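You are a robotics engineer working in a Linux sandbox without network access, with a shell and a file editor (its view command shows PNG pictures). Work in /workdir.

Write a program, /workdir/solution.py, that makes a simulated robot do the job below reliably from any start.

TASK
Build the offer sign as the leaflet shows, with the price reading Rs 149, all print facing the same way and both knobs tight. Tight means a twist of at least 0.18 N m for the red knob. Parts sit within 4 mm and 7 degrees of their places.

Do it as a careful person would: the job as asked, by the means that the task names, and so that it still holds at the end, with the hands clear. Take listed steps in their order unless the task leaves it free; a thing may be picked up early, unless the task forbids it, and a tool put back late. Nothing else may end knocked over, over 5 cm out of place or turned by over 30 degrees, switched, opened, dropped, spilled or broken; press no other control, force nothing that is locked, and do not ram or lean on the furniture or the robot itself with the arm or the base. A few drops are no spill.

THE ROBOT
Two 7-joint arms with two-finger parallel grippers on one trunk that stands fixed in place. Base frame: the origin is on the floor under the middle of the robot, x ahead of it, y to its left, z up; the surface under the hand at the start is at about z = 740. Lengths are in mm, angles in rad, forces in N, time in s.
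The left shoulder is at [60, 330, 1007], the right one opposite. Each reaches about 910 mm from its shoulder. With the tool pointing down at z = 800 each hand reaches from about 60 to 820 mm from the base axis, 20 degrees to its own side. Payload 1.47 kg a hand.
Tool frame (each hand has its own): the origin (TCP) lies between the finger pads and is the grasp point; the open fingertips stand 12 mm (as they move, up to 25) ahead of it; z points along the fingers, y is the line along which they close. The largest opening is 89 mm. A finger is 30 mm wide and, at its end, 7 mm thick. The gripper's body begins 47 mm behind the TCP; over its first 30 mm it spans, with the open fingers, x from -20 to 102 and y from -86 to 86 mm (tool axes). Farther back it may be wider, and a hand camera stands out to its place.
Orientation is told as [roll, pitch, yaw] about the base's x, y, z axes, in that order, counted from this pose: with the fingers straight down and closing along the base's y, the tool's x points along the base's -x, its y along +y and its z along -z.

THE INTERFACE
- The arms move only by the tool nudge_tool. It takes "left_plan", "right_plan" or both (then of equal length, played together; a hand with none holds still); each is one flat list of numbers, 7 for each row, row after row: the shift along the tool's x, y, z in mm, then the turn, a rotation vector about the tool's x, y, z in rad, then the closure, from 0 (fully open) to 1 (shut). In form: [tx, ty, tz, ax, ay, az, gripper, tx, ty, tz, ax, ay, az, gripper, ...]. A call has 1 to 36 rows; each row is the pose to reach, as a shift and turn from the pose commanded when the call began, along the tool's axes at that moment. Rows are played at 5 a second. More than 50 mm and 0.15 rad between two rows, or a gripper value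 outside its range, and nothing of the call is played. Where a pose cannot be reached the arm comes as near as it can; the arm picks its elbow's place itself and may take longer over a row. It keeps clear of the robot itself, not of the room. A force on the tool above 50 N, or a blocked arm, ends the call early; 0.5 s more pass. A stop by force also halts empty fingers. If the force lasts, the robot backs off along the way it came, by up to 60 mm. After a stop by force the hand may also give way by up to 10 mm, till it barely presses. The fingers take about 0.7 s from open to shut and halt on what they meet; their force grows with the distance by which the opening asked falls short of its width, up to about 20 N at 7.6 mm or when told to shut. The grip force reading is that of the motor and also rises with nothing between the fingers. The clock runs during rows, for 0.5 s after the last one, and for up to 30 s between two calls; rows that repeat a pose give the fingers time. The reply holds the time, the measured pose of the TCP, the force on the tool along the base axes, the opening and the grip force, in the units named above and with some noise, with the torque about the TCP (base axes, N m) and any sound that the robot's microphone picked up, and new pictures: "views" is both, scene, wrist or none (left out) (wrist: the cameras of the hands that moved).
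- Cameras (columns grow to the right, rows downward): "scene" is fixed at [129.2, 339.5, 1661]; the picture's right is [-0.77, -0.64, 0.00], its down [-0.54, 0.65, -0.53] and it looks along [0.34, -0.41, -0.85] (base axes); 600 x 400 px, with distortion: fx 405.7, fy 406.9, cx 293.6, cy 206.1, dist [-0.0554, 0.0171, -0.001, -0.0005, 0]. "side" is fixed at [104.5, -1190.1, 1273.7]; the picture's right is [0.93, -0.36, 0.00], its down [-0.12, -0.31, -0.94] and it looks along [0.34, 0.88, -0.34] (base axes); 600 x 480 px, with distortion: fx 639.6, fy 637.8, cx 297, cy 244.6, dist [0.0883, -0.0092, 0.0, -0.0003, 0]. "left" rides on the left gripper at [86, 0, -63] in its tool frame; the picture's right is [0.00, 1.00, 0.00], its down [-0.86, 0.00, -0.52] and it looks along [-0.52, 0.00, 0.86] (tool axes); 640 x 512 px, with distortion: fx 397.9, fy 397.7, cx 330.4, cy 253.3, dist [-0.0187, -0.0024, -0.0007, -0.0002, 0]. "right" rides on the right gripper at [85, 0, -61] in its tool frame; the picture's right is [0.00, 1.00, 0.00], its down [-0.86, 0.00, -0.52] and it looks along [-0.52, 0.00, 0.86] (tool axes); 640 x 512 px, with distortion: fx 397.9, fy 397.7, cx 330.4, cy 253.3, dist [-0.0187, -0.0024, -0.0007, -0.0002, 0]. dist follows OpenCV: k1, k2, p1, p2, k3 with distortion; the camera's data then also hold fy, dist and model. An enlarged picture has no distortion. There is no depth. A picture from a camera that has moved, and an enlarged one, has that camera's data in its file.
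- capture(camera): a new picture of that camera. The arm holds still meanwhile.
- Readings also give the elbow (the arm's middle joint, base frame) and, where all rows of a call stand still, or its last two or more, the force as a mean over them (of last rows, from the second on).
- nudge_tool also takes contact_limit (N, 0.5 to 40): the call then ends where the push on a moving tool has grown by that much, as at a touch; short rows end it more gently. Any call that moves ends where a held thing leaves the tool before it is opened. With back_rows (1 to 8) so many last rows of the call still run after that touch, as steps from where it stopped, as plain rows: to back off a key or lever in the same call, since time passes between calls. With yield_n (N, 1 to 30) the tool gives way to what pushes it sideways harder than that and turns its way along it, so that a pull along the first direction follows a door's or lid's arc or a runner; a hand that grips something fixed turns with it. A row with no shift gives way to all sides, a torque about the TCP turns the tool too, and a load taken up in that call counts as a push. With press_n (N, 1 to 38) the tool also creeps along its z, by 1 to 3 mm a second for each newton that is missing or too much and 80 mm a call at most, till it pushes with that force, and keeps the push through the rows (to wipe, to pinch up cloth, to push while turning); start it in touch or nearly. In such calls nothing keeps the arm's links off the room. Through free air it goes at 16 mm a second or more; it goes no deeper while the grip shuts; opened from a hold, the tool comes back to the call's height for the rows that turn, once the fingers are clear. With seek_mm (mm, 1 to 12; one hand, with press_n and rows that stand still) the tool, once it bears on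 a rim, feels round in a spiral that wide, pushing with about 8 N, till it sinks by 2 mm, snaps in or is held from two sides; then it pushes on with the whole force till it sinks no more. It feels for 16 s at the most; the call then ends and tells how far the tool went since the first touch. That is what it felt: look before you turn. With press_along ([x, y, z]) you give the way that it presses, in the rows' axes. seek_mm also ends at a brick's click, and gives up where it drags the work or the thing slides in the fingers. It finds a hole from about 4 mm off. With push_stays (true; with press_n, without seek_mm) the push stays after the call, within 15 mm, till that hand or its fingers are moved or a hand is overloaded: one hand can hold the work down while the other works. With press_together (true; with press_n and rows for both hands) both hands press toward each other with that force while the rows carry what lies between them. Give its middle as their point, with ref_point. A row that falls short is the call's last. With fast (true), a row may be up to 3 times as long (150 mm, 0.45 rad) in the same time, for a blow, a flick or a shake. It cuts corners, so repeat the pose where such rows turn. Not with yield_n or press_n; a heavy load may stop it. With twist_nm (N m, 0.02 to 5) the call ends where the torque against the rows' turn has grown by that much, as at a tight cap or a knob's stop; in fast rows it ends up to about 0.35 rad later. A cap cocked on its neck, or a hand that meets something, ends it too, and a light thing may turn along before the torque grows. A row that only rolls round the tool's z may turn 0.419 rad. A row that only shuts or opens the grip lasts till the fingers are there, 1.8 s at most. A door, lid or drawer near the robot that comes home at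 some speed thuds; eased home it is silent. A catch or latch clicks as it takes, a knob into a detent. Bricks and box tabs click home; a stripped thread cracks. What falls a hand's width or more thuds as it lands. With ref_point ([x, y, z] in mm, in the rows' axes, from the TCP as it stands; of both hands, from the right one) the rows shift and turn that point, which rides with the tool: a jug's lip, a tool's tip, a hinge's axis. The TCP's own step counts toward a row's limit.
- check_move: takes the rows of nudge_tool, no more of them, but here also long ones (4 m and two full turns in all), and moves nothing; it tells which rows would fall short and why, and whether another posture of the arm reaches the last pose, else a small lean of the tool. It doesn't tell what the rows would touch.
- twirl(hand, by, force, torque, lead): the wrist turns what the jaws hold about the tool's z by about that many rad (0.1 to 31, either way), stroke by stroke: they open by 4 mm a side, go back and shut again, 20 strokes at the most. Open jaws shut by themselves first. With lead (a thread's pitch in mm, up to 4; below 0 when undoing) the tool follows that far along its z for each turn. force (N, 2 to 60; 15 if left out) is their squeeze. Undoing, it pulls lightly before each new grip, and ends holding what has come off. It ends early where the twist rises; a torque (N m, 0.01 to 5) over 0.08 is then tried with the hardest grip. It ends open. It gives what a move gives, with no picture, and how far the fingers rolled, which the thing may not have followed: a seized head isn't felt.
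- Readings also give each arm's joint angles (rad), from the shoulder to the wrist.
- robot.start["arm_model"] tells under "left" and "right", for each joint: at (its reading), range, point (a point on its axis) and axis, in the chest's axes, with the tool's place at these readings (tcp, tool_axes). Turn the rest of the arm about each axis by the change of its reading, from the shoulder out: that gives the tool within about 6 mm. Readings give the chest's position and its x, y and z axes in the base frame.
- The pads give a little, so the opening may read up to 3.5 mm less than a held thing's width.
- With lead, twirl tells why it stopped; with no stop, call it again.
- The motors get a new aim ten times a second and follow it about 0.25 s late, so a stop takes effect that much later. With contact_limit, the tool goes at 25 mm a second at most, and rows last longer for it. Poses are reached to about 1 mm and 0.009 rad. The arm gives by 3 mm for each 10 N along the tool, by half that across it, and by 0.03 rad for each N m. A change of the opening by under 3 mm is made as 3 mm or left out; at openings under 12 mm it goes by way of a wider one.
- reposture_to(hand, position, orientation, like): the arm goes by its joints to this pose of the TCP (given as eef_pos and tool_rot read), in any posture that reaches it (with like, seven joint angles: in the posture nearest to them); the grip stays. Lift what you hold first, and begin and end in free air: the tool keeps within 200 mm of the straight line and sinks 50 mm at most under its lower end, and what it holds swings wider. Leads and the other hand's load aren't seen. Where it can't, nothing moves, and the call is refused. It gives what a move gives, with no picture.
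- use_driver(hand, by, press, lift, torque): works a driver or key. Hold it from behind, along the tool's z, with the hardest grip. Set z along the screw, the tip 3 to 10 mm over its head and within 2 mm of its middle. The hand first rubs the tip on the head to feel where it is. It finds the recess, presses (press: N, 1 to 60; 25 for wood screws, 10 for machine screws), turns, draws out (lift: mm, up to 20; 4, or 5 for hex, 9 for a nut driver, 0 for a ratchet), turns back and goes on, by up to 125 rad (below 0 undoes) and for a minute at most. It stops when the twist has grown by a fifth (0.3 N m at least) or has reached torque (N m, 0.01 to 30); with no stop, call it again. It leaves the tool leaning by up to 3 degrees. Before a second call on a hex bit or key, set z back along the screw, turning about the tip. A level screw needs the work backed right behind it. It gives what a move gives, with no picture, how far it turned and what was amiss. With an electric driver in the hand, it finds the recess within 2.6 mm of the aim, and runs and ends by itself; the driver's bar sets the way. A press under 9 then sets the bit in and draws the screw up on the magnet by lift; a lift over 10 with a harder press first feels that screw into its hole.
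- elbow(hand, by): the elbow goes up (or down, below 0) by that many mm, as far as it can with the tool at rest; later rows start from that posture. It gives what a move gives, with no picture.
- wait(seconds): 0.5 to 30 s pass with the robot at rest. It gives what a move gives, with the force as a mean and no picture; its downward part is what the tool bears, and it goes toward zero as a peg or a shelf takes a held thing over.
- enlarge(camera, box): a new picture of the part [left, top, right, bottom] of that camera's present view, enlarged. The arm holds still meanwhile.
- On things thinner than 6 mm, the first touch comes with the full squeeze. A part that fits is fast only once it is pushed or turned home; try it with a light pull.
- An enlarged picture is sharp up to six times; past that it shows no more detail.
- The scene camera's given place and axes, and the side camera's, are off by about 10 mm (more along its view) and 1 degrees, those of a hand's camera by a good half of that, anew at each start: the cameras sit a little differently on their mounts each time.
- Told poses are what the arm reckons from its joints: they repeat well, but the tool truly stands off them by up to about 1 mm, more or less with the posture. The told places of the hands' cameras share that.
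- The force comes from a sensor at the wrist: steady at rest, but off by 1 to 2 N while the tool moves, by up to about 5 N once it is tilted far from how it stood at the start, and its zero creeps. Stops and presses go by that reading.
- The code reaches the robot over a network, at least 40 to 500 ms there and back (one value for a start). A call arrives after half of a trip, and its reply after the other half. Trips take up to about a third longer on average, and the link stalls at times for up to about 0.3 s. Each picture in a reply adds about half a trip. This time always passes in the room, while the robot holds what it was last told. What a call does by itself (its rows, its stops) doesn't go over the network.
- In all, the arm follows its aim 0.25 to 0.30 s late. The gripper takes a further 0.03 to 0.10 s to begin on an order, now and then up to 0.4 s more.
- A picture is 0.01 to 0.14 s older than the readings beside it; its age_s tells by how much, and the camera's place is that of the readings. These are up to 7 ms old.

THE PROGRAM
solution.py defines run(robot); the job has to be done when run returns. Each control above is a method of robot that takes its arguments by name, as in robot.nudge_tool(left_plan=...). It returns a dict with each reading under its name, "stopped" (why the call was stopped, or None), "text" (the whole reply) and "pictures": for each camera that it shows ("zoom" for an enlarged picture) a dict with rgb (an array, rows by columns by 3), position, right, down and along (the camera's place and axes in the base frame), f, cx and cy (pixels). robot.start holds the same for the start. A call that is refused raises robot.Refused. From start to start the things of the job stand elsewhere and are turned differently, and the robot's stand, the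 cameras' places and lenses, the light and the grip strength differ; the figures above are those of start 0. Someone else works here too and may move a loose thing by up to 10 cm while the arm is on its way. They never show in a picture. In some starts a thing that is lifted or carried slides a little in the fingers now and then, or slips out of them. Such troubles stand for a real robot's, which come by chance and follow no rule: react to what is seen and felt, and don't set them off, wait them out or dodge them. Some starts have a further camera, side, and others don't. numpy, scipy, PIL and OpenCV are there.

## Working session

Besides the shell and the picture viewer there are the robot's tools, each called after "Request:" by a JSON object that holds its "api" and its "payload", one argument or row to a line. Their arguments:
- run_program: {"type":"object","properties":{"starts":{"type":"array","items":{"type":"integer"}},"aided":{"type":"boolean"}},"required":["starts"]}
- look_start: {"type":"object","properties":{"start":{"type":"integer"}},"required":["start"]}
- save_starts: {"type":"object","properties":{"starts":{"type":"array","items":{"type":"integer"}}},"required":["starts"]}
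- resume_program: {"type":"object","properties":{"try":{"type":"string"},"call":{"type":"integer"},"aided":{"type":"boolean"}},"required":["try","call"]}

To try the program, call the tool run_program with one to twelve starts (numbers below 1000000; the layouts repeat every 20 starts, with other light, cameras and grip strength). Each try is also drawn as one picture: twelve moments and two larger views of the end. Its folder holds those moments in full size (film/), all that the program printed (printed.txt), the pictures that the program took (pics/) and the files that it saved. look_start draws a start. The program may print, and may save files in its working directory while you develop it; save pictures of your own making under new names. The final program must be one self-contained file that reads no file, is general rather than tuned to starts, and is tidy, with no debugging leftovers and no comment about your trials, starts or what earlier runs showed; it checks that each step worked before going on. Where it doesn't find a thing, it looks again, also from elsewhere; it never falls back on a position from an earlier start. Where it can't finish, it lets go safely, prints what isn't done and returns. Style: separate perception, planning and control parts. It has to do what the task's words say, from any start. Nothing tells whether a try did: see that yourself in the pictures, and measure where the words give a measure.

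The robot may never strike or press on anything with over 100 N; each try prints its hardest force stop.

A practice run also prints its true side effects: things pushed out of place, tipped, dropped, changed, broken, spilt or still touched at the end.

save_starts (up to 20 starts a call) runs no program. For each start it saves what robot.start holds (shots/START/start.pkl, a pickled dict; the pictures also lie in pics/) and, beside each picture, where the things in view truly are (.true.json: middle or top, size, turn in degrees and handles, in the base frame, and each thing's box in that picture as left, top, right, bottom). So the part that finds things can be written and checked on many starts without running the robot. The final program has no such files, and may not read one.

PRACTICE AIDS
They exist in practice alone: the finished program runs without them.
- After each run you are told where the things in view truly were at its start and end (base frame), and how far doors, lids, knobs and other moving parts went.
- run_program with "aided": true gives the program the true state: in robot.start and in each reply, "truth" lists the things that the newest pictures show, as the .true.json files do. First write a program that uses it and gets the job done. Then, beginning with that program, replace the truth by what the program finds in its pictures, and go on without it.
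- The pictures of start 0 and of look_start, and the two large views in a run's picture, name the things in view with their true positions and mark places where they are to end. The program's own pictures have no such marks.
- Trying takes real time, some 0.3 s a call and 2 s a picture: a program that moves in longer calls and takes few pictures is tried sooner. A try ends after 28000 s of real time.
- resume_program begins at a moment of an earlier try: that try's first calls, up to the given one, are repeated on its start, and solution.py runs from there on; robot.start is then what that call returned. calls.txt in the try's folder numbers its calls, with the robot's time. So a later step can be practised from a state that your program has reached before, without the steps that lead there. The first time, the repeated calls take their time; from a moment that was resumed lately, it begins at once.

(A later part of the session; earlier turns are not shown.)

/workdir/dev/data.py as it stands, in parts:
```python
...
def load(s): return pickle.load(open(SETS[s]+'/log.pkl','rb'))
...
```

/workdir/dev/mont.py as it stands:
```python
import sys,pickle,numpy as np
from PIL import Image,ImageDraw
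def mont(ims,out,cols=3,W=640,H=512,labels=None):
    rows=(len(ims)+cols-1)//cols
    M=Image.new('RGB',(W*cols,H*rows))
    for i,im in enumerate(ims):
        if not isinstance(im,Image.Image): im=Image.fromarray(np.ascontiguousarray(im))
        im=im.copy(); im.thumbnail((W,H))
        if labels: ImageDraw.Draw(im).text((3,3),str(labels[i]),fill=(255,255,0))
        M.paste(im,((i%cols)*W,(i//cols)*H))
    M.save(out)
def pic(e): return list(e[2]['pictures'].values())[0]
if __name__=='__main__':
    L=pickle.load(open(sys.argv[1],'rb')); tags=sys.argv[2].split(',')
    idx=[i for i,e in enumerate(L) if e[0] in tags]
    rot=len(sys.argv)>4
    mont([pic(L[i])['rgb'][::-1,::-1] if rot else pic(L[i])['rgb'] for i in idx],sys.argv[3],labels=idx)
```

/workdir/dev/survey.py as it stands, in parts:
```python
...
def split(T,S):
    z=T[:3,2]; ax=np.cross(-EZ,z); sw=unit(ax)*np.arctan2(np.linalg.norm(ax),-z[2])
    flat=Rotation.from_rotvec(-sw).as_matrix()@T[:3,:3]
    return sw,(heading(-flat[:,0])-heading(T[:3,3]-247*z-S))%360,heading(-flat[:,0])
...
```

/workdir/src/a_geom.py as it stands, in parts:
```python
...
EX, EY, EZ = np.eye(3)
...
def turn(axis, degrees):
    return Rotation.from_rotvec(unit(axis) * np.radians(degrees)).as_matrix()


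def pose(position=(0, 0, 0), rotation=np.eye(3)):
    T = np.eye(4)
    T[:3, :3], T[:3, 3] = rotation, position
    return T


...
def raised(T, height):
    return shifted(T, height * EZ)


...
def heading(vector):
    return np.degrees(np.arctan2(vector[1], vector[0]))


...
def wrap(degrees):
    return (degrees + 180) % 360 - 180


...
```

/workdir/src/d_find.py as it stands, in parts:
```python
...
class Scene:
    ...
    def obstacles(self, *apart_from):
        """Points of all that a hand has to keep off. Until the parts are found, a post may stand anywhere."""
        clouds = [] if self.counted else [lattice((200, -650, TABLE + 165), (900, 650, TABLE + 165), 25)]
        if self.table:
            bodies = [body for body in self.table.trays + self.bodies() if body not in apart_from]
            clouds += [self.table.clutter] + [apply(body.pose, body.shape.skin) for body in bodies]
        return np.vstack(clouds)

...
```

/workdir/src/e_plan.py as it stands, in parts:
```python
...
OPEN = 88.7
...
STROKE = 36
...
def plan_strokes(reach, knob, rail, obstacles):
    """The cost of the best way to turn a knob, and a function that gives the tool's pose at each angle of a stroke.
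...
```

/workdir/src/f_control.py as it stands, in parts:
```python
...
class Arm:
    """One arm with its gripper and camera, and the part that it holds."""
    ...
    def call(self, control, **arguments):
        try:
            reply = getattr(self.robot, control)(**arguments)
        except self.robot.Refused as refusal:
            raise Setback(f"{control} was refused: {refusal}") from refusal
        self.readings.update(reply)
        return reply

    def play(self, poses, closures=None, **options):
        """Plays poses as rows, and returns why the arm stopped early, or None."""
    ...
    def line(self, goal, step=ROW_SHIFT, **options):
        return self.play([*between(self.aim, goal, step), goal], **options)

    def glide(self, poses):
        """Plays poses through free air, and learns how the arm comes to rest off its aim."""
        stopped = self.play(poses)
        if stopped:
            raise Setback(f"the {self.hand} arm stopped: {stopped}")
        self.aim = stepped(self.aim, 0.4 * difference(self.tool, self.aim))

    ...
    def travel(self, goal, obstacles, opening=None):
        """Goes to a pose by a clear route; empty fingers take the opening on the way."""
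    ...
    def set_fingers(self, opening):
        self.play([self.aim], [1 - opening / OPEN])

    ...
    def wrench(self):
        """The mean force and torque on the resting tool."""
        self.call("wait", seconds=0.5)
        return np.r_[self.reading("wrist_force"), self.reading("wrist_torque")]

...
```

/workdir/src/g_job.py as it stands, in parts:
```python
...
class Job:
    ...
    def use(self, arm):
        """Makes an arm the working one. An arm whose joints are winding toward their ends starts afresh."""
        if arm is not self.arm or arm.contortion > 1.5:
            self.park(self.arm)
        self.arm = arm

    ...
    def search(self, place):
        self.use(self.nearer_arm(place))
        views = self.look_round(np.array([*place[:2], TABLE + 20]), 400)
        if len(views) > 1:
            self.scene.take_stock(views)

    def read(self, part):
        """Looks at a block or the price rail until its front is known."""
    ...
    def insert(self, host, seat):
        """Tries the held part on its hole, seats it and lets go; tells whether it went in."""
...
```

```bash
cd /workdir; cat > dev/patch_strokes.txt <<'E'
import json as _js
_CFG=_js.load(open('/workdir/dev/exp.json'))
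def _experiment(self,N):
    arm=self.arm; knob=self.scene.fitted[-1]; rail=[b for b in self.scene.fitted if b.kind=='top rail'][0]
    plans=[(*plan_strokes(a.reach,knob,rail,self.scene.obstacles(knob,rail)),a) for a in self.arms.values()]
    _,tool_at,arm=min(plans,key=lambda p:p[0]+2*(p[2] is not self.arm)); self.use(arm)
    prev={}
    def state():
        T={t['name'].split()[0]+t['name'].split()[1][0]:t for t in arm.readings.get('truth',[])}
        r=T['redp']
        return {k:np.array([T[k]['centre'][2]-r['centre'][2],wrap(T[k]['yaw']-r['yaw']),T[k]['tilt']-r['tilt']]) for k in ('rupeep','onep','fourp','ninep') if k in T}
    def show(tag,always=False):
        now=state()
        for k,v in now.items():
            if k in prev and np.abs(v-prev[k]).max()>=2.5: print(round(arm.readings['clock']),tag,k,prev[k].tolist(),'->',v.tolist())
        if always: print(tag,[v[1] if v[0]>20 else 'out' for v in now.values()])
        prev.update(now)
    def arc(end):
        start=wrap(heading(arm.aim[:3,1])-heading(tool_at(0)[:3,1]))
        return [tool_at(a) for a in np.linspace(start,end,int(abs(end-start)/8.2)+2)[1:]]
    arm.travel(raised(tool_at(0),30),self.scene.obstacles(),38); arm.call('capture',camera='scene'); arm.line(tool_at(0),contact_limit=6)
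    for n in range(N):
        s=1 if n<24 or ((n-24)//16)%2 else -1
        if n%32==0:
            arm.set_fingers(34); arm.glide([*arc(0),tool_at(0),tool_at(0)]); arm.glide([tool_at(0)]*2); show('%d'%n,True)
        rows=[arm.aim,*arc(s*STROKE),tool_at(s*STROKE),tool_at(s*STROKE)]
        arm.play(rows,[1-34/OPEN]*(len(rows)-1)+[1.0]); show('%d hold'%n)
        arm.play(arc(-s*STROKE),twist_nm=0.12); show('%d turn'%n)
        arm.wrench(); show('%d wait'%n)
    show('end',True); arm.set_fingers(36)
    raise KeyboardInterrupt
globals().update(_CFG=_CFG,_experiment=_experiment)
self.tighten_last=lambda self=self:_experiment(self,_CFG['N'])
_lg=Arm.let_go
def _let_go(arm,opening=None,_lg=_lg):
    if arm.load and arm.load.kind in _CFG['yaw']:
        c=arm.load.middle; R=turn(EZ,_CFG['yaw'][arm.load.kind])
        arm.line(pose(c-R@c,R)@arm.aim,4)
    _lg(arm,opening)
Arm.let_go=_let_go
E
cp dev/patch_strokes.txt dev/patch.py; echo '{"N":220,"yaw":{"Rs":2.5,"1":-2.5,"4":2.5,"9":-2.5}}' > dev/exp.json
```

```text
(no output)
```

Request:
{"api": "resume_program", "payload": {
  "try": "036_start82",
  "call": 159,
  "aided": true
}}

```text
start 82: the program ran to its end; ended at 2176 s after 881 calls; force stops 0; side effects: none; picture: runs/039_start82/film.png
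truly, at the start (base frame, mm): sign foot middle [587.0, 49.0, 757.0], turned -87.0 degrees; sign post middle [500.0, 297.0, 824.0], turned -93.0 degrees; sign post middle [570.0, 294.0, 824.0], turned -93.0 degrees; red price rail middle [462.0, 291.0, 759.0], turned -94.0 degrees; rupee price block middle [502.0, -212.0, 781.0], turned -93.0 degrees; one price block middle [581.0, -141.0, 781.0], turned -93.0 degrees; four price block middle [596.0, -313.0, 779.0], turned 177.0 degrees; nine price block middle [506.0, -137.0, 781.0], turned -93.0 degrees; black top rail middle [689.0, 245.0, 764.0], turned -88.0 degrees; offer poster middle [651.0, -217.0, 781.0], turned -93.0 degrees; red knob middle [448.0, -166.0, 754.0], turned 87.0 degrees; red knob middle [443.0, -246.0, 754.0], turned 87.0 degrees; seven price block middle [498.0, -284.0, 781.0], turned -93.0 degrees; five price block middle [577.0, -213.0, 781.0], turned -93.0 degrees; price block tray middle [542.0, -211.0, 752.0], turned -93.0 degrees
truly, at the end (base frame, mm): sign foot middle [548.0, 52.0, 757.0], turned -62.0 degrees; sign post middle [501.0, 141.0, 830.0], turned -148.0 degrees; sign post middle [594.0, -37.0, 830.0], turned 28.0 degrees; red price rail middle [548.0, 52.0, 815.0], turned -62.0 degrees; rupee price block middle [520.0, 104.0, 846.0], turned -60.0 degrees; one price block middle [539.0, 68.0, 846.0], turned -65.0 degrees; four price block middle [556.0, 34.0, 846.0], turned -60.0 degrees; nine price block middle [576.0, -3.0, 846.0], turned -65.0 degrees; black top rail middle [548.0, 53.0, 900.0], turned -62.0 degrees; offer poster middle [654.0, -218.0, 781.0], turned -94.0 degrees; red knob middle [501.0, 141.0, 907.0], turned 39.0 degrees; red knob middle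 [445.0, -245.0, 754.0], turned 86.0 degrees; sign frame tray middle [574.0, 369.0, 754.0], turned -93.0 degrees; five price block middle [580.0, -213.0, 781.0], turned -94.0 degrees; price block tray middle [545.0, -211.0, 752.0], turned -94.0 degrees
0 [np.float64(2.0), np.float64(-3.0), np.float64(2.0), np.float64(-3.0)]
32 [np.float64(2.0), np.float64(-3.0), np.float64(2.0), np.float64(-3.0)]
64 [np.float64(2.0), np.float64(-3.0), np.float64(2.0), np.float64(-3.0)]
96 [np.float64(2.0), np.float64(-3.0), np.float64(2.0), np.float64(-3.0)]
128 [np.float64(2.0), np.float64(-3.0), np.float64(2.0), np.float64(-3.0)]
160 [np.float64(2.0), np.float64(-3.0), np.float64(2.0), np.float64(-3.0)]
192 [np.float64(2.0), np.float64(-3.0), np.float64(2.0), np.float64(-3.0)]
end [np.float64(2.0), np.float64(-3.0), np.float64(2.0), np.float64(-3.0)]
stopped as asked
sim 2176s cpu 23s calls 881
```

```bash
cd /workdir; sed -i "s/\[v\[1\] if v\[0\]>20/[int(v[1]) if v[0]>20/" dev/patch_strokes.txt; cp dev/patch_strokes.txt dev/patch.py; echo '{"N":220,"yaw":{"Rs":0,"1":0,"4":0,"9":0}}' > dev/exp.json
```

```text
(no output)
```

Request:
{"api": "resume_program", "payload": {
  "try": "036_start82",
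  "call": 159,
  "aided": true
}}

```text
start 82: the program ran to its end; ended at 2200 s after 881 calls; force stops 0; side effects: sign rupee on the floor; picture: runs/040_start82/film.png
truly, at the start (base frame, mm): sign foot middle [587.0, 49.0, 757.0], turned -87.0 degrees; sign post middle [500.0, 297.0, 824.0], turned -93.0 degrees; sign post middle [570.0, 294.0, 824.0], turned -93.0 degrees; red price rail middle [462.0, 291.0, 759.0], turned -94.0 degrees; rupee price block middle [502.0, -212.0, 781.0], turned -93.0 degrees; one price block middle [581.0, -141.0, 781.0], turned -93.0 degrees; four price block middle [596.0, -313.0, 779.0], turned 177.0 degrees; nine price block middle [506.0, -137.0, 781.0], turned -93.0 degrees; black top rail middle [689.0, 245.0, 764.0], turned -88.0 degrees; offer poster middle [651.0, -217.0, 781.0], turned -93.0 degrees; red knob middle [448.0, -166.0, 754.0], turned 87.0 degrees; red knob middle [443.0, -246.0, 754.0], turned 87.0 degrees; seven price block middle [498.0, -284.0, 781.0], turned -93.0 degrees; five price block middle [577.0, -213.0, 781.0], turned -93.0 degrees; price block tray middle [542.0, -211.0, 752.0], turned -93.0 degrees
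truly, at the end (base frame, mm): sign foot middle [548.0, 52.0, 757.0], turned -62.0 degrees; sign post middle [501.0, 141.0, 830.0], turned -149.0 degrees; sign post middle [594.0, -37.0, 830.0], turned 27.0 degrees; red price rail middle [548.0, 53.0, 815.0], turned -62.0 degrees; rupee price block middle [474.0, -410.0, 10.0], turned -158.0 degrees; one price block middle [540.0, 69.0, 846.0], turned -62.0 degrees; four price block middle [558.0, 35.0, 846.0], turned -62.0 degrees; nine price block middle [578.0, -2.0, 846.0], turned -64.0 degrees; black top rail middle [548.0, 53.0, 900.0], turned -62.0 degrees; offer poster middle [652.0, -218.0, 781.0], turned -94.0 degrees; red knob middle [501.0, 141.0, 907.0], turned 47.0 degrees; red knob middle [445.0, -245.0, 754.0], turned 86.0 degrees; sign frame tray middle [574.0, 369.0, 754.0], turned -93.0 degrees; five price block middle [580.0, -213.0, 781.0], turned -94.0 degrees; price block tray middle [546.0, -211.0, 752.0], turned -94.0 degrees
0 [0, -1, 0, 0]
650 9 wait rupeep [31.0, 0.0, 0.0] -> [31.0, 3.0, 0.0]
671 12 turn rupeep [31.0, 3.0, 0.0] -> [31.0, -1.0, 0.0]
32 [-2, -1, 0, -1]
64 [-2, 0, 0, -1]
96 [-2, -1, 0, -1]
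128 [-1, 2, 0, -2]
160 [-1, 2, 0, -2]
192 [-1, 2, 0, -2]
2139 211 turn rupeep [31.0, 0.0, 0.0] -> [-722.0, 58.0, 156.0]
2140 211 wait rupeep [-722.0, 58.0, 156.0] -> [-805.0, -96.0, 90.0]
end ['out', -1, -1, -2]
stopped as asked
sim 2200s cpu 22s calls 881
```

```bash
cd /workdir; rm dev/patch.py; for r in 94 95 96 85 91 81; do echo $r; grep "gone?" runs/036_start$r/trace.txt | tail -10 | grep -E " (Rs|1|4|9)@" | sed 's/.*gone? //; s/@.*l0//' | tr '\n' ';'; echo; done; sed -n '/^class Scene/,$p' src/d_find.py
```

```text
94
Rs True s0.05 c0.07 [25.];1 True s0.06 c0.10 [18.];4 True s0.00 c0.00 [21.];9 True s0.12 c0.18 [31. 20.];
95
Rs False s0.73 c0.89 [24. 37.];1 False s0.55 c0.90 [21.];4 True s0.31 c0.49 [20.];9 False s0.53 c0.75 [25.];
96
Rs True s0.22 c0.31 [25.];1 True s0.05 c0.08 [18.];4 True s0.06 c0.09 [23.];9 True s0.26 c0.37 [30. 14.];
85
Rs False s0.58 c1.00 [21.];1 False s0.56 c0.83 [24.];4 False s0.47 c0.59 [43.];9 True s0.20 c0.27 [45.];
91
Rs False s0.69 c1.00 [25.];1 False s0.65 c1.00 [19.];4 False s0.58 c0.87 [21.];9 False s0.61 c0.80 [33.];
81
Rs False s0.85 c1.00 [32. 33.];1 False s0.72 c0.91 [24. 23.];4 False s0.69 c0.87 [30. 25.];9 False s0.81 c0.96 [44. 55.];
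class Scene:
    """The table, the foot with the parts that are fitted to it, and the loose parts."""

    def __init__(self):
        self.table = self.foot = None
        self.fitted, self.loose = [], []
        self.counted = False

    def bodies(self, *apart_from):
        return [body for body in (self.foot, *self.fitted, *self.loose) if body and body not in apart_from]

    def obstacles(self, *apart_from):
        """Points of all that a hand has to keep off. Until the parts are found, a post may stand anywhere."""
        clouds = [] if self.counted else [lattice((200, -650, TABLE + 165), (900, 650, TABLE + 165), 25)]
        if self.table:
            bodies = [body for body in self.table.trays + self.bodies() if body not in apart_from]
            clouds += [self.table.clutter] + [apply(body.pose, body.shape.skin) for body in bodies]
        return np.vstack(clouds)

    def room(self, *apart_from):
        """A map of the distance to the nearest thing or edge on the table."""
        taken = sum(map(footprint, self.bodies(*apart_from)), self.table.raised)
        return CELL * cv2.distanceTransform(self.table.bare & (taken == 0), cv2.DIST_L2, 5)

    def move_sign(self, foot):
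        for body in self.fitted:
            body.pose = foot @ inverse(self.foot.pose) @ body.pose
        self.foot.pose = foot

    def move_tray(self, tray, shift):
        for body in [*(part for part in self.loose if self.table.tray_under(part) is tray), tray]:
            body.pose, body.views = shifted(body.pose, shift), []
        self.table.raised |= footprint(tray)

    def follow_sign(self, views, wider=4):
        """Updates the foot's pose from new views, and tells whether they show it."""
        result = follow(self.foot, views, self.bodies(), self.foot.centred, (2, 2, 0.3), (0.1, 0.1, 1), wider)
        if result.support > 0.5:
            self.move_sign(level(result.pose))
        return result.support > 0.5

    def follow_part(self, part, views):
        """Updates a loose part's pose from views of which the last is new, and tells whether that shows it.

        If the older views disagree, the part is taken to have slid a little on what it lies on.
        """
        result = follow(part, views, self.bodies(), part.centred, 1.5, (2, 1, 1) if "rail" in part.kind else 2, 3)
        if result.shares[-1] < 0.7:
            slid = follow(part, views[-1:], self.bodies(), pose(part.middle), (2, 2, 0.5), (0.5, 0.5, 2), 3)
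            if slid.shares[0] > max(0.6, result.shares[-1] + 0.15):
                result, views = slid, views[-1:]
        seen = result.shares[-1] > 0.45 and colour_match(part, result.pose, views[-1:], self.bodies()) > 0.45
        if seen:
            part.pose, part.views, part.support = result.pose, views, result.support
        return seen

    def is_gone(self, part, views, least=2):
        """Whether at least so many views would show a part well, and don't."""
        others = self.bodies()
        clear = best_views(part, views, others, 3)
        return len(clear) >= least and fit(part, clear, spread(part.centred, 1.5, 1.5), others, (1.0,)).support < 0.36

    def take_stock(self, views):
        """Forgets the loose parts that the views show to be gone, and looks in them for the missing ones."""
        self.loose = [part for part in self.loose if not self.is_gone(part, views)]
        for kind, (count, least) in KIT.items():
            missing = count - sum(family(body.kind) == kind for body in self.bodies())
            if missing > 0:
                for part in detect(kind, views, self.bodies(), self.table)[:missing]:
                    if part.support > least:
                        part.read = kind not in ("block", "price rail")
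                        self.loose.append(part)
        self.counted = True

    def study(self, part, views):
        """Tells from the views which side of a block or the price rail is its front, and what a block says.

        A part of which only the back shows is turned round in the mind, and stays unread.
        """
        others = self.bodies(part)
        if part.kind == "block":
            better = best_guess([part], views, others, self.table)
            if better:
                part.pose, part.shape, part.views = better.pose, better.shape, better.views
        sides = [Body(part.kind, part.pose @ way, part.shape) for way in (np.eye(4), HALF_TURN)]
        prints = [(read_block if part.kind == "block" else read_rail)(side, views, others) for side in sides]
        if prints[1] and not prints[0] or prints == ["", None]:
            sides, prints = sides[::-1], prints[::-1]
        part.pose = sides[0].pose
        if prints[0] and not prints[1]:
            part.kind, part.shape, part.read = prints[0], SHAPES[prints[0]], True
            part.pose = fit(part, part.views, spread(part.centred, 1.5, 1.5), others, (1.0,)).pose
        return prints
```

```bash
cd /workdir; grep -A3 " inspect" runs/036_start94/trace.txt | cut -c1-100 | head -3; python - <<'E'
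import pickle,sys,cv2; sys.path.insert(0,'dev')
from mont import mont
ims=[]
for r in ('94','96','85'):
    s,L=pickle.load(open('/workdir/runs/036_start%s/rec.pkl'%r,'rb'))
    P=[list(q['pictures'].values())[0]['rgb'] for n,k,q in L if q['pictures']][-2:]
    ims+=[cv2.imdecode(p,1) for p in P]
mont(ims,'/tmp/m.png',3,480,384)
E
sed -n '/^def colour_match/,/^def [a-z_]*(/p' src/c_vision.py; grep -n "def tone\|def tones\|\"white\"" -A1 src/c_vision.py | head -30
```

```text
 1452 #801 p103 inspect
 1469 #809 p105  follow foot s0.81 c1.00 [0.85 0.82] [146 148] d [ 0.4  0.5 -0.2] [ 0.   0.  -0.1]
 1469 #809 p105  gone? post@[494.2, 109.0, 829.5] y-64 l0 False s0.71 c1.00 [56.]
def colour_match(body, T, views, others):
    """How well the views show a body's own colour where it would be, from 0 to 1. The hand shades what it holds."""
    tone, points = body.shape.marks or (body.shape.tone, body.shape.core)
    points, values = apply(T, points), []
    for view in views:
        if view.load is not body and (body.kind != "poster" or faces(view, T)):
            pixels, inside = view.project(points)
            values.extend(sample(view.tone(tone), pixels[None])[0][inside & ~view.hides(points, others, body)])
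    return ramp(np.mean([0.65, *values]), 0.2, 0.65)


@dataclass
class Fit:
    """A pose; for each view the share and the count of its edge points; and how well the views fix it."""
    pose: np.ndarray
    shares: list
    counts: list
    colour: float
    information: np.ndarray

    @property
    def support(self):
        return self.colour * np.dot(self.shares, self.counts) / (sum(self.counts) + 10)

    @property
    def evidence(self):
        """Edge points borne out, less those that are missing."""
        return np.dot(self.colour * np.array(self.shares) - 0.45, self.counts)


def fit(body, views, freedom, others=(), rounds=(1.0, 0.35)):
70:    def tone(self, name):
71-        """How much each pixel looks like a material, from 0 to 1."""
--
96:def tone_map(image, table, name):
97-    green, warm, bright = (value - reference for value, reference in zip(chroma(image), chroma(table)))
--
317:def tone_slice(views, tone, height):
318-    """How much the views agree that a material fills each cell of a level plane."""
```

View /tmp/m.png

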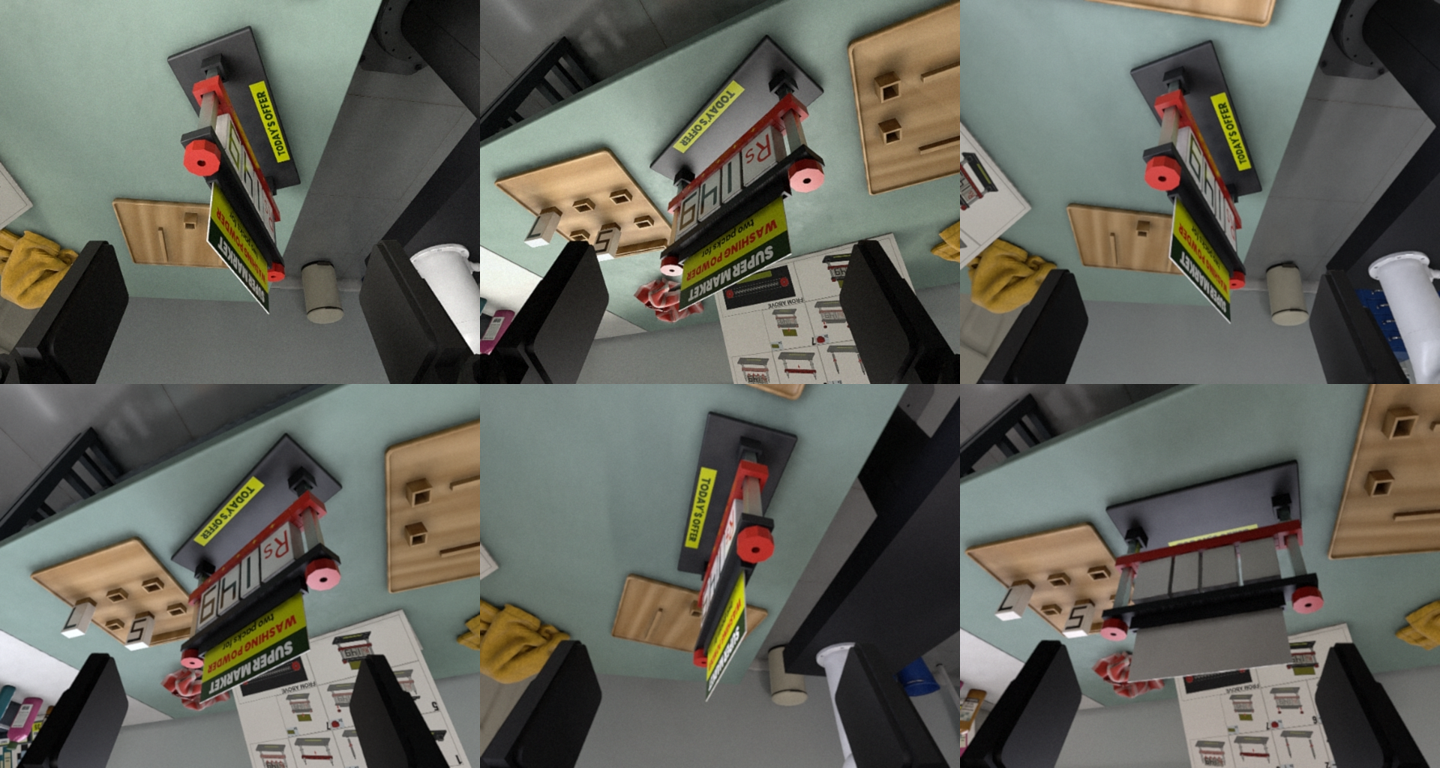

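```bash
cd /workdir; sed -n 40,112p src/c_vision.py; n=$(grep -n "no clear way" runs/036_start94/trace.txt | cut -d: -f1); sed -n "$((n-42)),$((n+14))p" runs/036_start94/trace.txt | grep -v "follow foot" | cut -c1-150
```

```text
    def pose(self):
        return self.told @ self.camera.error

    def project(self, points):
        """Pixels of base-frame points, and whether each lies in the picture."""
        local = apply(inverse(self.pose), points)
        pixels = self.centre + self.focal * local[..., :2] / np.maximum(local[..., 2:], 1)
        inside = (pixels > 4) & (pixels < np.array(self.image.shape[1::-1]) - 5)
        return pixels, inside.all(axis=-1) & (local[..., 2] > 30)

    def hides(self, points, others, target):
        """Which base-frame points lie behind the fingers, what they hold, or other bodies."""
        eye, result = self.pose[:3, 3], np.zeros(len(points), bool)
        for body, T, boxes in self.screens + [(body, body.pose, body.shape.boxes) for body in others]:
            if body is not target:
                back = inverse(T)
                result |= hidden(apply(back, points), apply(back, eye), boxes, -0.8)
        return result

    def clear(self):
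        """The part of the picture that the fingers and their load leave free."""
        if "clear" not in self.tones:
            mask = np.ones(self.image.shape[:2], np.float32)
            for _, T, boxes in self.screens:
                for corners in box_corners(boxes + [[-2], [2]]):
                    pixels = np.clip(self.project(apply(T, corners))[0], -3e3, 3e3)
                    cv2.fillConvexPoly(mask, cv2.convexHull(pixels.astype(np.int32)), 0)
            self.tones["clear"] = mask
        return self.tones["clear"]

    def tone(self, name):
        """How much each pixel looks like a material, from 0 to 1."""
        if name not in self.tones:
            self.tones[name] = tone_map(self.image, self.camera.table_colour, name).astype(np.float32)
        return self.tones[name]


def sample(image, pixels):
    pixels = pixels.astype(np.float32)
    return cv2.remap(image, pixels[..., 0], pixels[..., 1], cv2.INTER_LINEAR, borderMode=cv2.BORDER_REPLICATE)


def chroma(colours):
    """Greenness, warmth and brightness, all as logarithms."""
    red, green, blue = np.moveaxis(np.log(colours + 12), -1, 0)
    return green - (red + blue) / 2, red - blue, (red + green + blue) / 3


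def table_colour(views):
    """The commonest colour among the greenish greys of some pictures."""
    colours = np.concatenate([view.image[::6, ::6][view.clear()[::6, ::6] > 0] for view in views])
    green, warm, bright = chroma(colours)
    plain = (np.abs(warm + 0.1) < 0.4) & (bright > np.log(55))
    return np.median(colours[plain & (green > np.percentile(green[plain], 50))], axis=0)


def tone_map(image, table, name):
    green, warm, bright = (value - reference for value, reference in zip(chroma(image), chroma(table)))
    if name == "yellow":
        return ramp(green, 0.05, 0.12) * ramp(warm, 0.15, 0.35) * ramp(3 * green - warm, -0.3, -0.15)
    if name == "red":
        return ramp(-green, 0.2, 0.32) * ramp(warm, 0.35, 0.55)
    if name == "wood":
        return ramp(warm, 0.28, 0.4) * ramp(-np.abs(green + 0.04), -0.16, -0.1)
    green = green - 0.04 * ramp(image.mean(axis=2), 205, 235)
    if name == "table":
        return ramp(-np.abs(green), -0.07, -0.03) * ramp(-np.abs(warm), -0.32, -0.2) * ramp(bright, -1.1, -0.9)
    grey = ramp(-green, 0.03, 0.065) * ramp(green, -0.25, -0.17) * ramp(-warm, -0.42, -0.3)
    if name == "dark":
        return grey * ramp(-bright, -0.3, -0.1)
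    if name == "black":
        return ramp(-bright, 0.3, 0.55) * ramp(-warm, -0.32, -0.2) * np.maximum(grey, ramp(-bright, 0.8, 1.0))
    return grey * ramp(bright, -0.5, -0.1)
 1048 #555 p84   = wrench [-0.1, -0.1, 8.1, -0.03, 0.02, 0.01] at [580.6, -70.6, 941.1] w27.5
 1050 #558 p85   follow knob s0.75 c1.00 [0.82] [106] d [-0.2 -0.   0. ] [-0.   0.1  0.1]
 1050 #558 p85   follow top rail s0.88 c1.00 [0.92] [211] d [-0.3 -0.1  0. ] [ 0.1 -0.  -0. ]
 1053 #560 p85   = wrench [0.1, 0.6, 0.7, -0.07, 0.02, 0.01] at [581.9, -76.0, 946.1] w27.5
 1055 #562 p85   = wrench [-0.2, 0.0, 8.1, -0.03, 0.03, 0.01] at [582.9, -75.1, 940.9] w27.5
 1058 #565 p86   follow knob s0.76 c1.00 [0.83] [106] d [ 0.   0.  -0.1] [-0.1 -0.   0.1]
 1058 #565 p86   follow top rail s0.89 c1.00 [0.94] [207] d [-0.3  0.1  0. ] [ 0. -0. -0.]
 1060 #567 p86   = wrench [-0.1, 0.2, 0.6, -0.01, 0.0, 0.01] at [581.7, -71.1, 945.8] w27.5
 1063 #569 p86   = wrench [-0.2, -0.2, 7.7, -0.04, 0.03, 0.01] at [583.0, -70.4, 941.0] w27.5
 1065 #572 p87   follow knob s0.76 c1.00 [0.83] [106] d [ 0.  -0.   0.1] [-0.  -0.   0.2]
 1065 #572 p87   follow top rail s0.90 c1.00 [0.94] [208] d [-0. -0. -0.] [0. 0. 0.]
 1068 #574 p87   = wrench [-0.4, 0.4, 0.6, -0.04, -0.05, 0.0] at [578.3, -76.1, 946.3] w27.5
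 1070 #576 p87   = wrench [-0.2, -0.4, 8.7, -0.03, -0.06, 0.0] at [579.9, -75.3, 941.0] w27.5
 1072 #579 p88   follow knob s0.75 c1.00 [0.82] [106] d [-0.  -0.   0.1] [-0.1 -0.2  0.2]
 1072 #579 p88   follow top rail s0.89 c1.00 [0.93] [213] d [0.2 0.1 0. ] [-0.  -0.  -0.1]
 1075 #581 p88   = wrench [-0.2, 0.4, 0.7, -0.05, -0.02, 0.01] at [577.1, -73.0, 946.0] w27.5
 1078 #583 p88   = wrench [-0.3, -0.2, 8.0, -0.04, -0.03, 0.01] at [578.6, -72.3, 940.9] w27.5
 1080 #586 p89   follow knob s0.76 c1.00 [0.84] [106] d [ 0. -0.  0.] [-0.1  0.2  0.1]
 1080 #586 p89   follow top rail s0.90 c1.00 [0.94] [207] d [0.1 0.  0. ] [-0.1 -0.  -0. ]
 1082 #588 p89   = wrench [-0.3, 0.5, 0.5, -0.06, -0.03, 0.0] at [582.7, -73.9, 945.8] w27.5
 1085 #590 p89   = wrench [-0.3, -0.1, 7.5, -0.07, 0.0, 0.0] at [584.3, -72.8, 940.9] w27.5
 1087 #593 p90   follow knob s0.75 c1.00 [0.83] [106] d [-0.1  0.   0.1] [-0.   0.1  0.1]
 1087 #593 p90   follow top rail s0.91 c1.00 [0.96] [208] d [ 0.3 -0.1 -0. ] [0.  0.  0.1]
 1090 #595 p90   = wrench [-0.4, 0.5, 0.4, -0.06, -0.05, 0.01] at [582.9, -72.5, 946.0] w27.5
 1092 #597 p90   = wrench [-0.1, -0.1, 7.7, -0.07, 0.03, 0.01] at [583.8, -72.0, 940.9] w27.5
 1095 #600 p91   follow knob s0.76 c1.00 [0.83] [109] d [-0.   0.   0.2] [-0.1 -0.   0.2]
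 1095 #600 p91   follow top rail s0.90 c1.00 [0.95] [210] d [ 0.1 -0.  -0. ] [0. 0. 0.]
 1097 #602 p91   = wrench [-0.4, 0.8, 0.4, -0.1, -0.04, 0.01] at [577.6, -74.9, 945.6] w27.5
 1100 #604 p91   = wrench [-0.3, -0.2, 8.0, -0.06, -0.05, 0.0] at [579.0, -74.2, 940.7] w27.5
 1102 #607 p92   follow knob s0.77 c1.00 [0.84] [109] d [-0.   0.   0.2] [-0.1  0.   0.2]
 1102 #607 p92   follow top rail s0.89 c1.00 [0.93] [210] d [-0.4  0.1  0. ] [-0.  -0.  -0.1]
 1104 #608 p92  set_down [579.79, -72.57, 903.28]
 1108 #611 p93   follow knob s0.78 c1.00 [0.84] [112] d [-0.6 -0.1 -0.2] [0.  0.1 0.2]
 1112 #614 p93   = set_fingers 36 -> 35.5 0.0N
 1115 #616 p93   !! Setback there is no clear way for the right hand
 1115 #616 p93 recover
 1118 #618 p93  = set_fingers 48 -> 47.7 0.1N
 1119 #619 p93 install knob top rail [100.0,0,16.2]
 1119 #619 p93  pick knob@[690.2, -15.0, 748.7] y-64 l0 G([0, 0, 32] a[0.0, 0.0, -1.0] w27)
 1122 #622 p94   follow knob s0.27 c0.47 [0.16 0.22 0.   0.89] [31 13  0 74] d [-0.1  0.5 -0.1] [-0.   0.3 -1.9]
 1128 #625 p94   = wrench [-0.4, 0.4, 0.8, -0.05, -0.06, 0.02] at [690.7, -14.7, 772.7] w44.8
 1129 #626 p94   = set_fingers 0 -> 28.2 28.0N
 1132 #628 p94   = wrench [-0.2, 0.6, 0.4, -0.07, -0.02, 0.01] at [690.4, -14.8, 790.4] w28.2
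 1134 #631 p95   follow knob s0.81 c1.00 [0.88] [123] d [0.3 0.1 0.4] [-0.   0.1  0.4]
 1134 #631 p95  insert top rail@[536.8, 17.7, 900.1] y-64 l0 [100.0, 0.0, 16.2]
 1138 #634 p96   follow knob s0.80 c1.00 [0.86] [128] d [ 0.4 -0.1 -0.2] [ 0.  -0.   0.3]
 1138 #634 p96   follow top rail s0.90 c1.00 [0.95] [206] d [-0.1  0.1 -0. ] [-0. -0.  0.]
 1141 #636 p96   = wrench [-0.4, 0.3, 0.9, -0.04, -0.06, 0.01] at [579.5, -71.2, 946.0] w28.2
```

```bash
cd /workdir; n=$(grep -n "no clear way" runs/036_start94/trace.txt | cut -d: -f1); grep -n "install knob" runs/036_start94/trace.txt | cut -c1-60; m=$(grep -n "install knob" runs/036_start94/trace.txt | sed -n 2p | cut -d: -f1); sed -n "$m,$((m+36))p" runs/036_start94/trace.txt | grep -v "follow foot" | cut -c1-140; echo ...; sed -n "$((n+14)),$((n+30))p" runs/036_start94/trace.txt | grep -v "follow foot" | cut -c1-140
```

```text
197:  570 #349 p69 install knob top rail [-100.0,0,16.2]
255:  967 #486 p74 install knob top rail [100.0,0,16.2]
347: 1119 #619 p93 install knob top rail [100.0,0,16.2]
  967 #486 p74 install knob top rail [100.0,0,16.2]
  967 #486 p74  pick knob@[521.8, -223.0, 754.3] y2 l1 G([0, 0, 32] a[0.0, 0.0, -1.0] w27)
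  974 #490 p75   follow knob s0.80 c1.00 [0.76 0.88 0.86 0.88] [49 40 40 75] d [-0.   0.   0.1] [-0.1  0.4 -0.8]
  980 #493 p75   = wrench [-0.1, 0.5, 0.5, -0.06, -0.01, 0.01] at [522.3, -223.6, 779.1] w44.8
  981 #494 p75   = set_fingers 0 -> 27.5 27.9N
  984 #496 p75   = wrench [-0.4, 0.4, 0.5, -0.03, -0.05, 0.01] at [522.1, -223.5, 797.1] w27.5
  986 #499 p76   follow knob s0.75 c1.00 [0.82] [106] d [-0.3 -0.  -0.1] [-0.2 -0.3  0.2]
  986 #499 p76  insert top rail@[537.2, 19.9, 900.0] y-64 l0 [100.0, 0.0, 16.2]
  991 #502 p77   follow knob s0.74 c1.00 [0.81] [105] d [-0.1  0.  -0.3] [-0.1 -0.4  0.1]
  991 #502 p77   follow top rail s0.90 c1.00 [0.94] [215] d [ 0.5 -0.4 -0. ] [0.1 0.  0.2]
  994 #504 p77   = wrench [-0.2, 0.1, 0.4, 0.01, -0.03, 0.01] at [579.4, -72.7, 946.9] w27.5
  996 #506 p77   = wrench [-0.5, 0.1, 7.4, -0.03, -0.05, 0.01] at [581.1, -71.3, 941.0] w27.5
  999 #509 p78   follow knob s0.77 c1.00 [0.84] [105] d [-0.  -0.  -0.1] [-0.1  0.1  0.1]
  999 #509 p78   follow top rail s0.88 c1.00 [0.93] [203] d [ 0.1 -0.2 -0. ] [ 0.  0. -0.]
 1001 #511 p78   = wrench [-0.7, 0.1, 0.3, 0.0, -0.1, 0.01] at [581.2, -72.1, 946.4] w27.5
 1004 #513 p78   = wrench [-0.5, 0.1, 8.3, -0.07, -0.02, 0.01] at [582.6, -70.9, 941.1] w27.5
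 1006 #516 p79   follow knob s0.74 c1.00 [0.81] [105] d [-0.1 -0.  -0.2] [-0.1  0.4  0.1]
 1006 #516 p79   follow top rail s0.90 c1.00 [0.94] [199] d [ 0.1  0.2 -0. ] [0.1 0.  0. ]
 1009 #518 p79   = wrench [-0.4, 0.6, 0.2, -0.06, -0.05, 0.01] at [579.0, -73.0, 946.6] w27.5
 1011 #520 p79   = wrench [-0.6, 0.3, 7.9, -0.04, -0.05, 0.0] at [580.3, -73.0, 941.0] w27.5
 1014 #523 p80   follow knob s0.75 c1.00 [0.82] [105] d [ 0.   0.  -0.2] [-0.1  0.3  0.1]
 1014 #523 p80   follow top rail s0.89 c1.00 [0.93] [206] d [ 0.3 -0.2  0. ] [ 0.  0. -0.]
 1016 #525 p80   = wrench [-0.5, 0.3, 0.6, -0.02, -0.06, 0.01] at [580.0, -71.8, 946.0] w27.5
 1018 #527 p80   = wrench [-0.7, -0.1, 8.2, -0.01, -0.03, 0.02] at [581.1, -70.4, 941.1] w27.5
 1021 #530 p81   follow knob s0.76 c1.00 [0.83] [105] d [-0.   0.   0.3] [-0.1  0.1  0.1]
 1021 #530 p81   follow top rail s0.90 c1.00 [0.94] [205] d [-0.1  0.   0. ] [ 0. -0.  0.]
 1023 #532 p81   = wrench [-0.1, -0.1, 0.6, 0.03, 0.0, 0.02] at [579.3, -74.1, 946.4] w27.5
 1026 #534 p81   = wrench [0.0, -0.3, 7.6, 0.0, -0.03, 0.01] at [581.1, -73.9, 940.9] w27.5
 1028 #537 p82   follow knob s0.76 c1.00 [0.83] [105] d [-0.1  0.   0.2] [-0.1 -0.1  0.1]
 1028 #537 p82   follow top rail s0.88 c1.00 [0.93] [211] d [-0.1  0.1 -0. ] [-0. -0. -0.]
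 1031 #539 p82   = wrench [-0.1, 0.1, 0.4, 0.0, 0.0, 0.01] at [578.5, -72.6, 945.9] w27.5
...
 1141 #636 p96   = wrench [-0.4, 0.3, 0.9, -0.04, -0.06, 0.01] at [579.5, -71.2, 946.0] w28.2
 1143 #638 p96   = wrench [-0.6, 0.6, -1.0, -0.03, -0.05, 0.01] at [579.9, -71.8, 935.3] w28.2
 1144 #639 p96   = set_fingers 45 -> 44.8 0.0N
 1144 #639 p96  confirm knob@[579.9, -72.3, 911.3] y-64 l0
 1151 #645 p98   follow knob s0.87 c1.00 [0.95 0.91] [75 75] d [ 0.1  0.7 -0. ] [ 0.   0.1 -1.5]
 1151 #645 p98 tighten knob@[579.7, -71.8, 911.3] y-64 l0 top rail@[536.6, 18.4, 900.1] y-64 l0
 1158 #648 p98  = wrench [-0.4, 0.2, 0.4, -0.02, -0.05, 0.01] at [583.7, -79.0, 930.9] w37.8
 1165 #651 p98  = wrench [-0.2, 0.1, 0.7, -0.05, -0.08, 0.02] at [578.5, -79.8, 930.5] w28.2
 1172 #654 p98  = wrench [-0.3, 0.2, 0.9, -0.1, -0.06, 0.02] at [578.5, -79.5, 930.6] w28.2
 1179 #657 p98  = wrench [0.1, 0.1, 0.8, -0.03, 0.04, 0.02] at [578.6, -79.8, 930.5] w28.2
 1186 #660 p98  = wrench [-0.1, 0.8, 0.8, 0.0, 0.04, 0.01] at [578.3, -79.9, 930.5] w28.2
 1193 #663 p98  = wrench [-0.1, 0.3, 0.7, 0.07, -0.04, 0.01] at [578.4, -80.4, 930.5] w28.2
 1200 #666 p98  = wrench [-0.2, 1.3, 0.4, -0.06, -0.04, 0.03] at [578.8, -80.0, 930.8] w28.2
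 1208 #669 p98  = wrench [-0.3, 0.6, 0.7, -0.04, -0.04, 0.02] at [578.6, -80.3, 930.5] w28.2
 1216 #672 p98  = wrench [-0.4, 0.6, 0.8, -0.03, -0.03, 0.02] at [578.7, -80.0, 930.2] w28.2
 1224 #675 p98  = wrench [-0.1, 1.2, 3.7, 0.04, 0.01, 0.04] at [578.6, -80.5, 931.1] w28.2
```

```bash
cd /workdir; python - <<'E'
import pickle,sys,cv2; sys.path.insert(0,'dev')
from mont import mont
s,L=pickle.load(open('/workdir/runs/036_start94/rec.pkl','rb'))
ims=[]
for c in (490,502,607,622,634,642):
    while not L[c-1][2]['pictures']: c-=1
    im=cv2.imdecode(list(L[c-1][2]['pictures'].values())[0]['rgb'],1); ims.append(im[170:490,140:540])
mont(ims,'/tmp/m.png',3,480,384)
E
```

```text
(no output)
```

View /tmp/m.png

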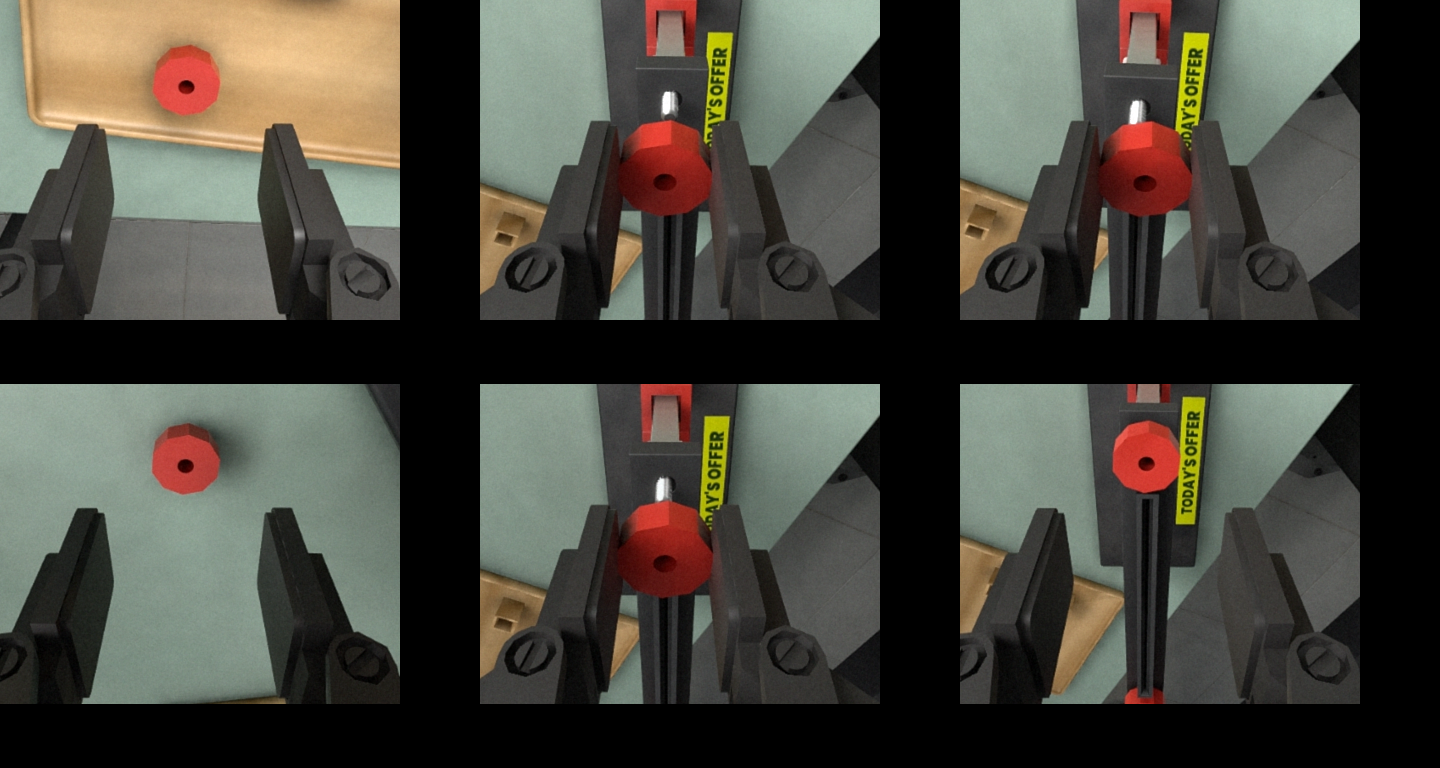

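```bash
cd /workdir; cat > dev/pecks.py <<'E'
import sys,re,collections
D=collections.defaultdict(list)
for d in sys.argv[1:]:
    try: T=open(d+'/trace.txt').read().split('\n')
    except: continue
    kind=None;i=0
    for i,l in enumerate(T):
        m=re.search(r'p\d+ install (.*?) (foot|price rail|top rail) \[',l)
        if m: kind=m[1]
        if re.search(r'p\d+  insert ',l):
            n=0;w=''
            for l2 in T[i+1:]:
                if not re.search(r'p\d+   ',l2): break
                if '= wrench' in l2: n+=1; w=l2.split(' w')[-1]
            k='block' if kind in('Rs','1','4','9') else kind
            D[k].append((n//2,d[-2:],w))
for k,v in D.items():
    print(k,len(v),dict(collections.Counter(x[0] for x in v)),[x for x in v if x[0]>2])
print(collections.Counter((x[2],x[0]) for x in D['knob']))
E
python dev/pecks.py runs/029_* runs/032_* runs/036_* | cut -c1-600
```

```text
post 51 {1: 50, 0: 1} []
price rail 25 {3: 1, 6: 1, 1: 20, 8: 1, 4: 1, 2: 1} [(3, '61', '25.9'), (6, '63', '26.0'), (8, '69', '26.0'), (4, '85', '25.9')]
block 93 {1: 87, 8: 2, 9: 1, 14: 1, 2: 2} [(8, '76', '20.0'), (9, '85', '19.9'), (8, '86', '20.0'), (14, '91', '20.0')]
top rail 22 {1: 21, 3: 1} [(3, '78', '9.6')]
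knob 45 {1: 36, 7: 1, 2: 4, 5: 1, 3: 1, 15: 1, 6: 1} [(7, '63', '27.9'), (5, '81', '28.0'), (3, '83', '27.2'), (15, '94', '27.5'), (6, '97', '28.1')]
poster 23 {1: 20, 0: 1, 3: 1, 2: 1} [(3, '86', '0.8')]
Counter({('28.1', 1): 17, ('27.9', 1): 6, ('28.0', 1): 5, ('28.2', 1): 4, ('27.6', 1): 2, ('27.9', 7): 1, ('27.9', 2): 1, ('27.5', 2): 1, ('27.5', 1): 1, ('28.0', 5): 1, ('27.2', 3): 1, ('28.1', 2): 1, ('27.5', 15): 1, ('27.2', 1): 1, ('28.0', 2): 1, ('28.1', 6): 1})
```

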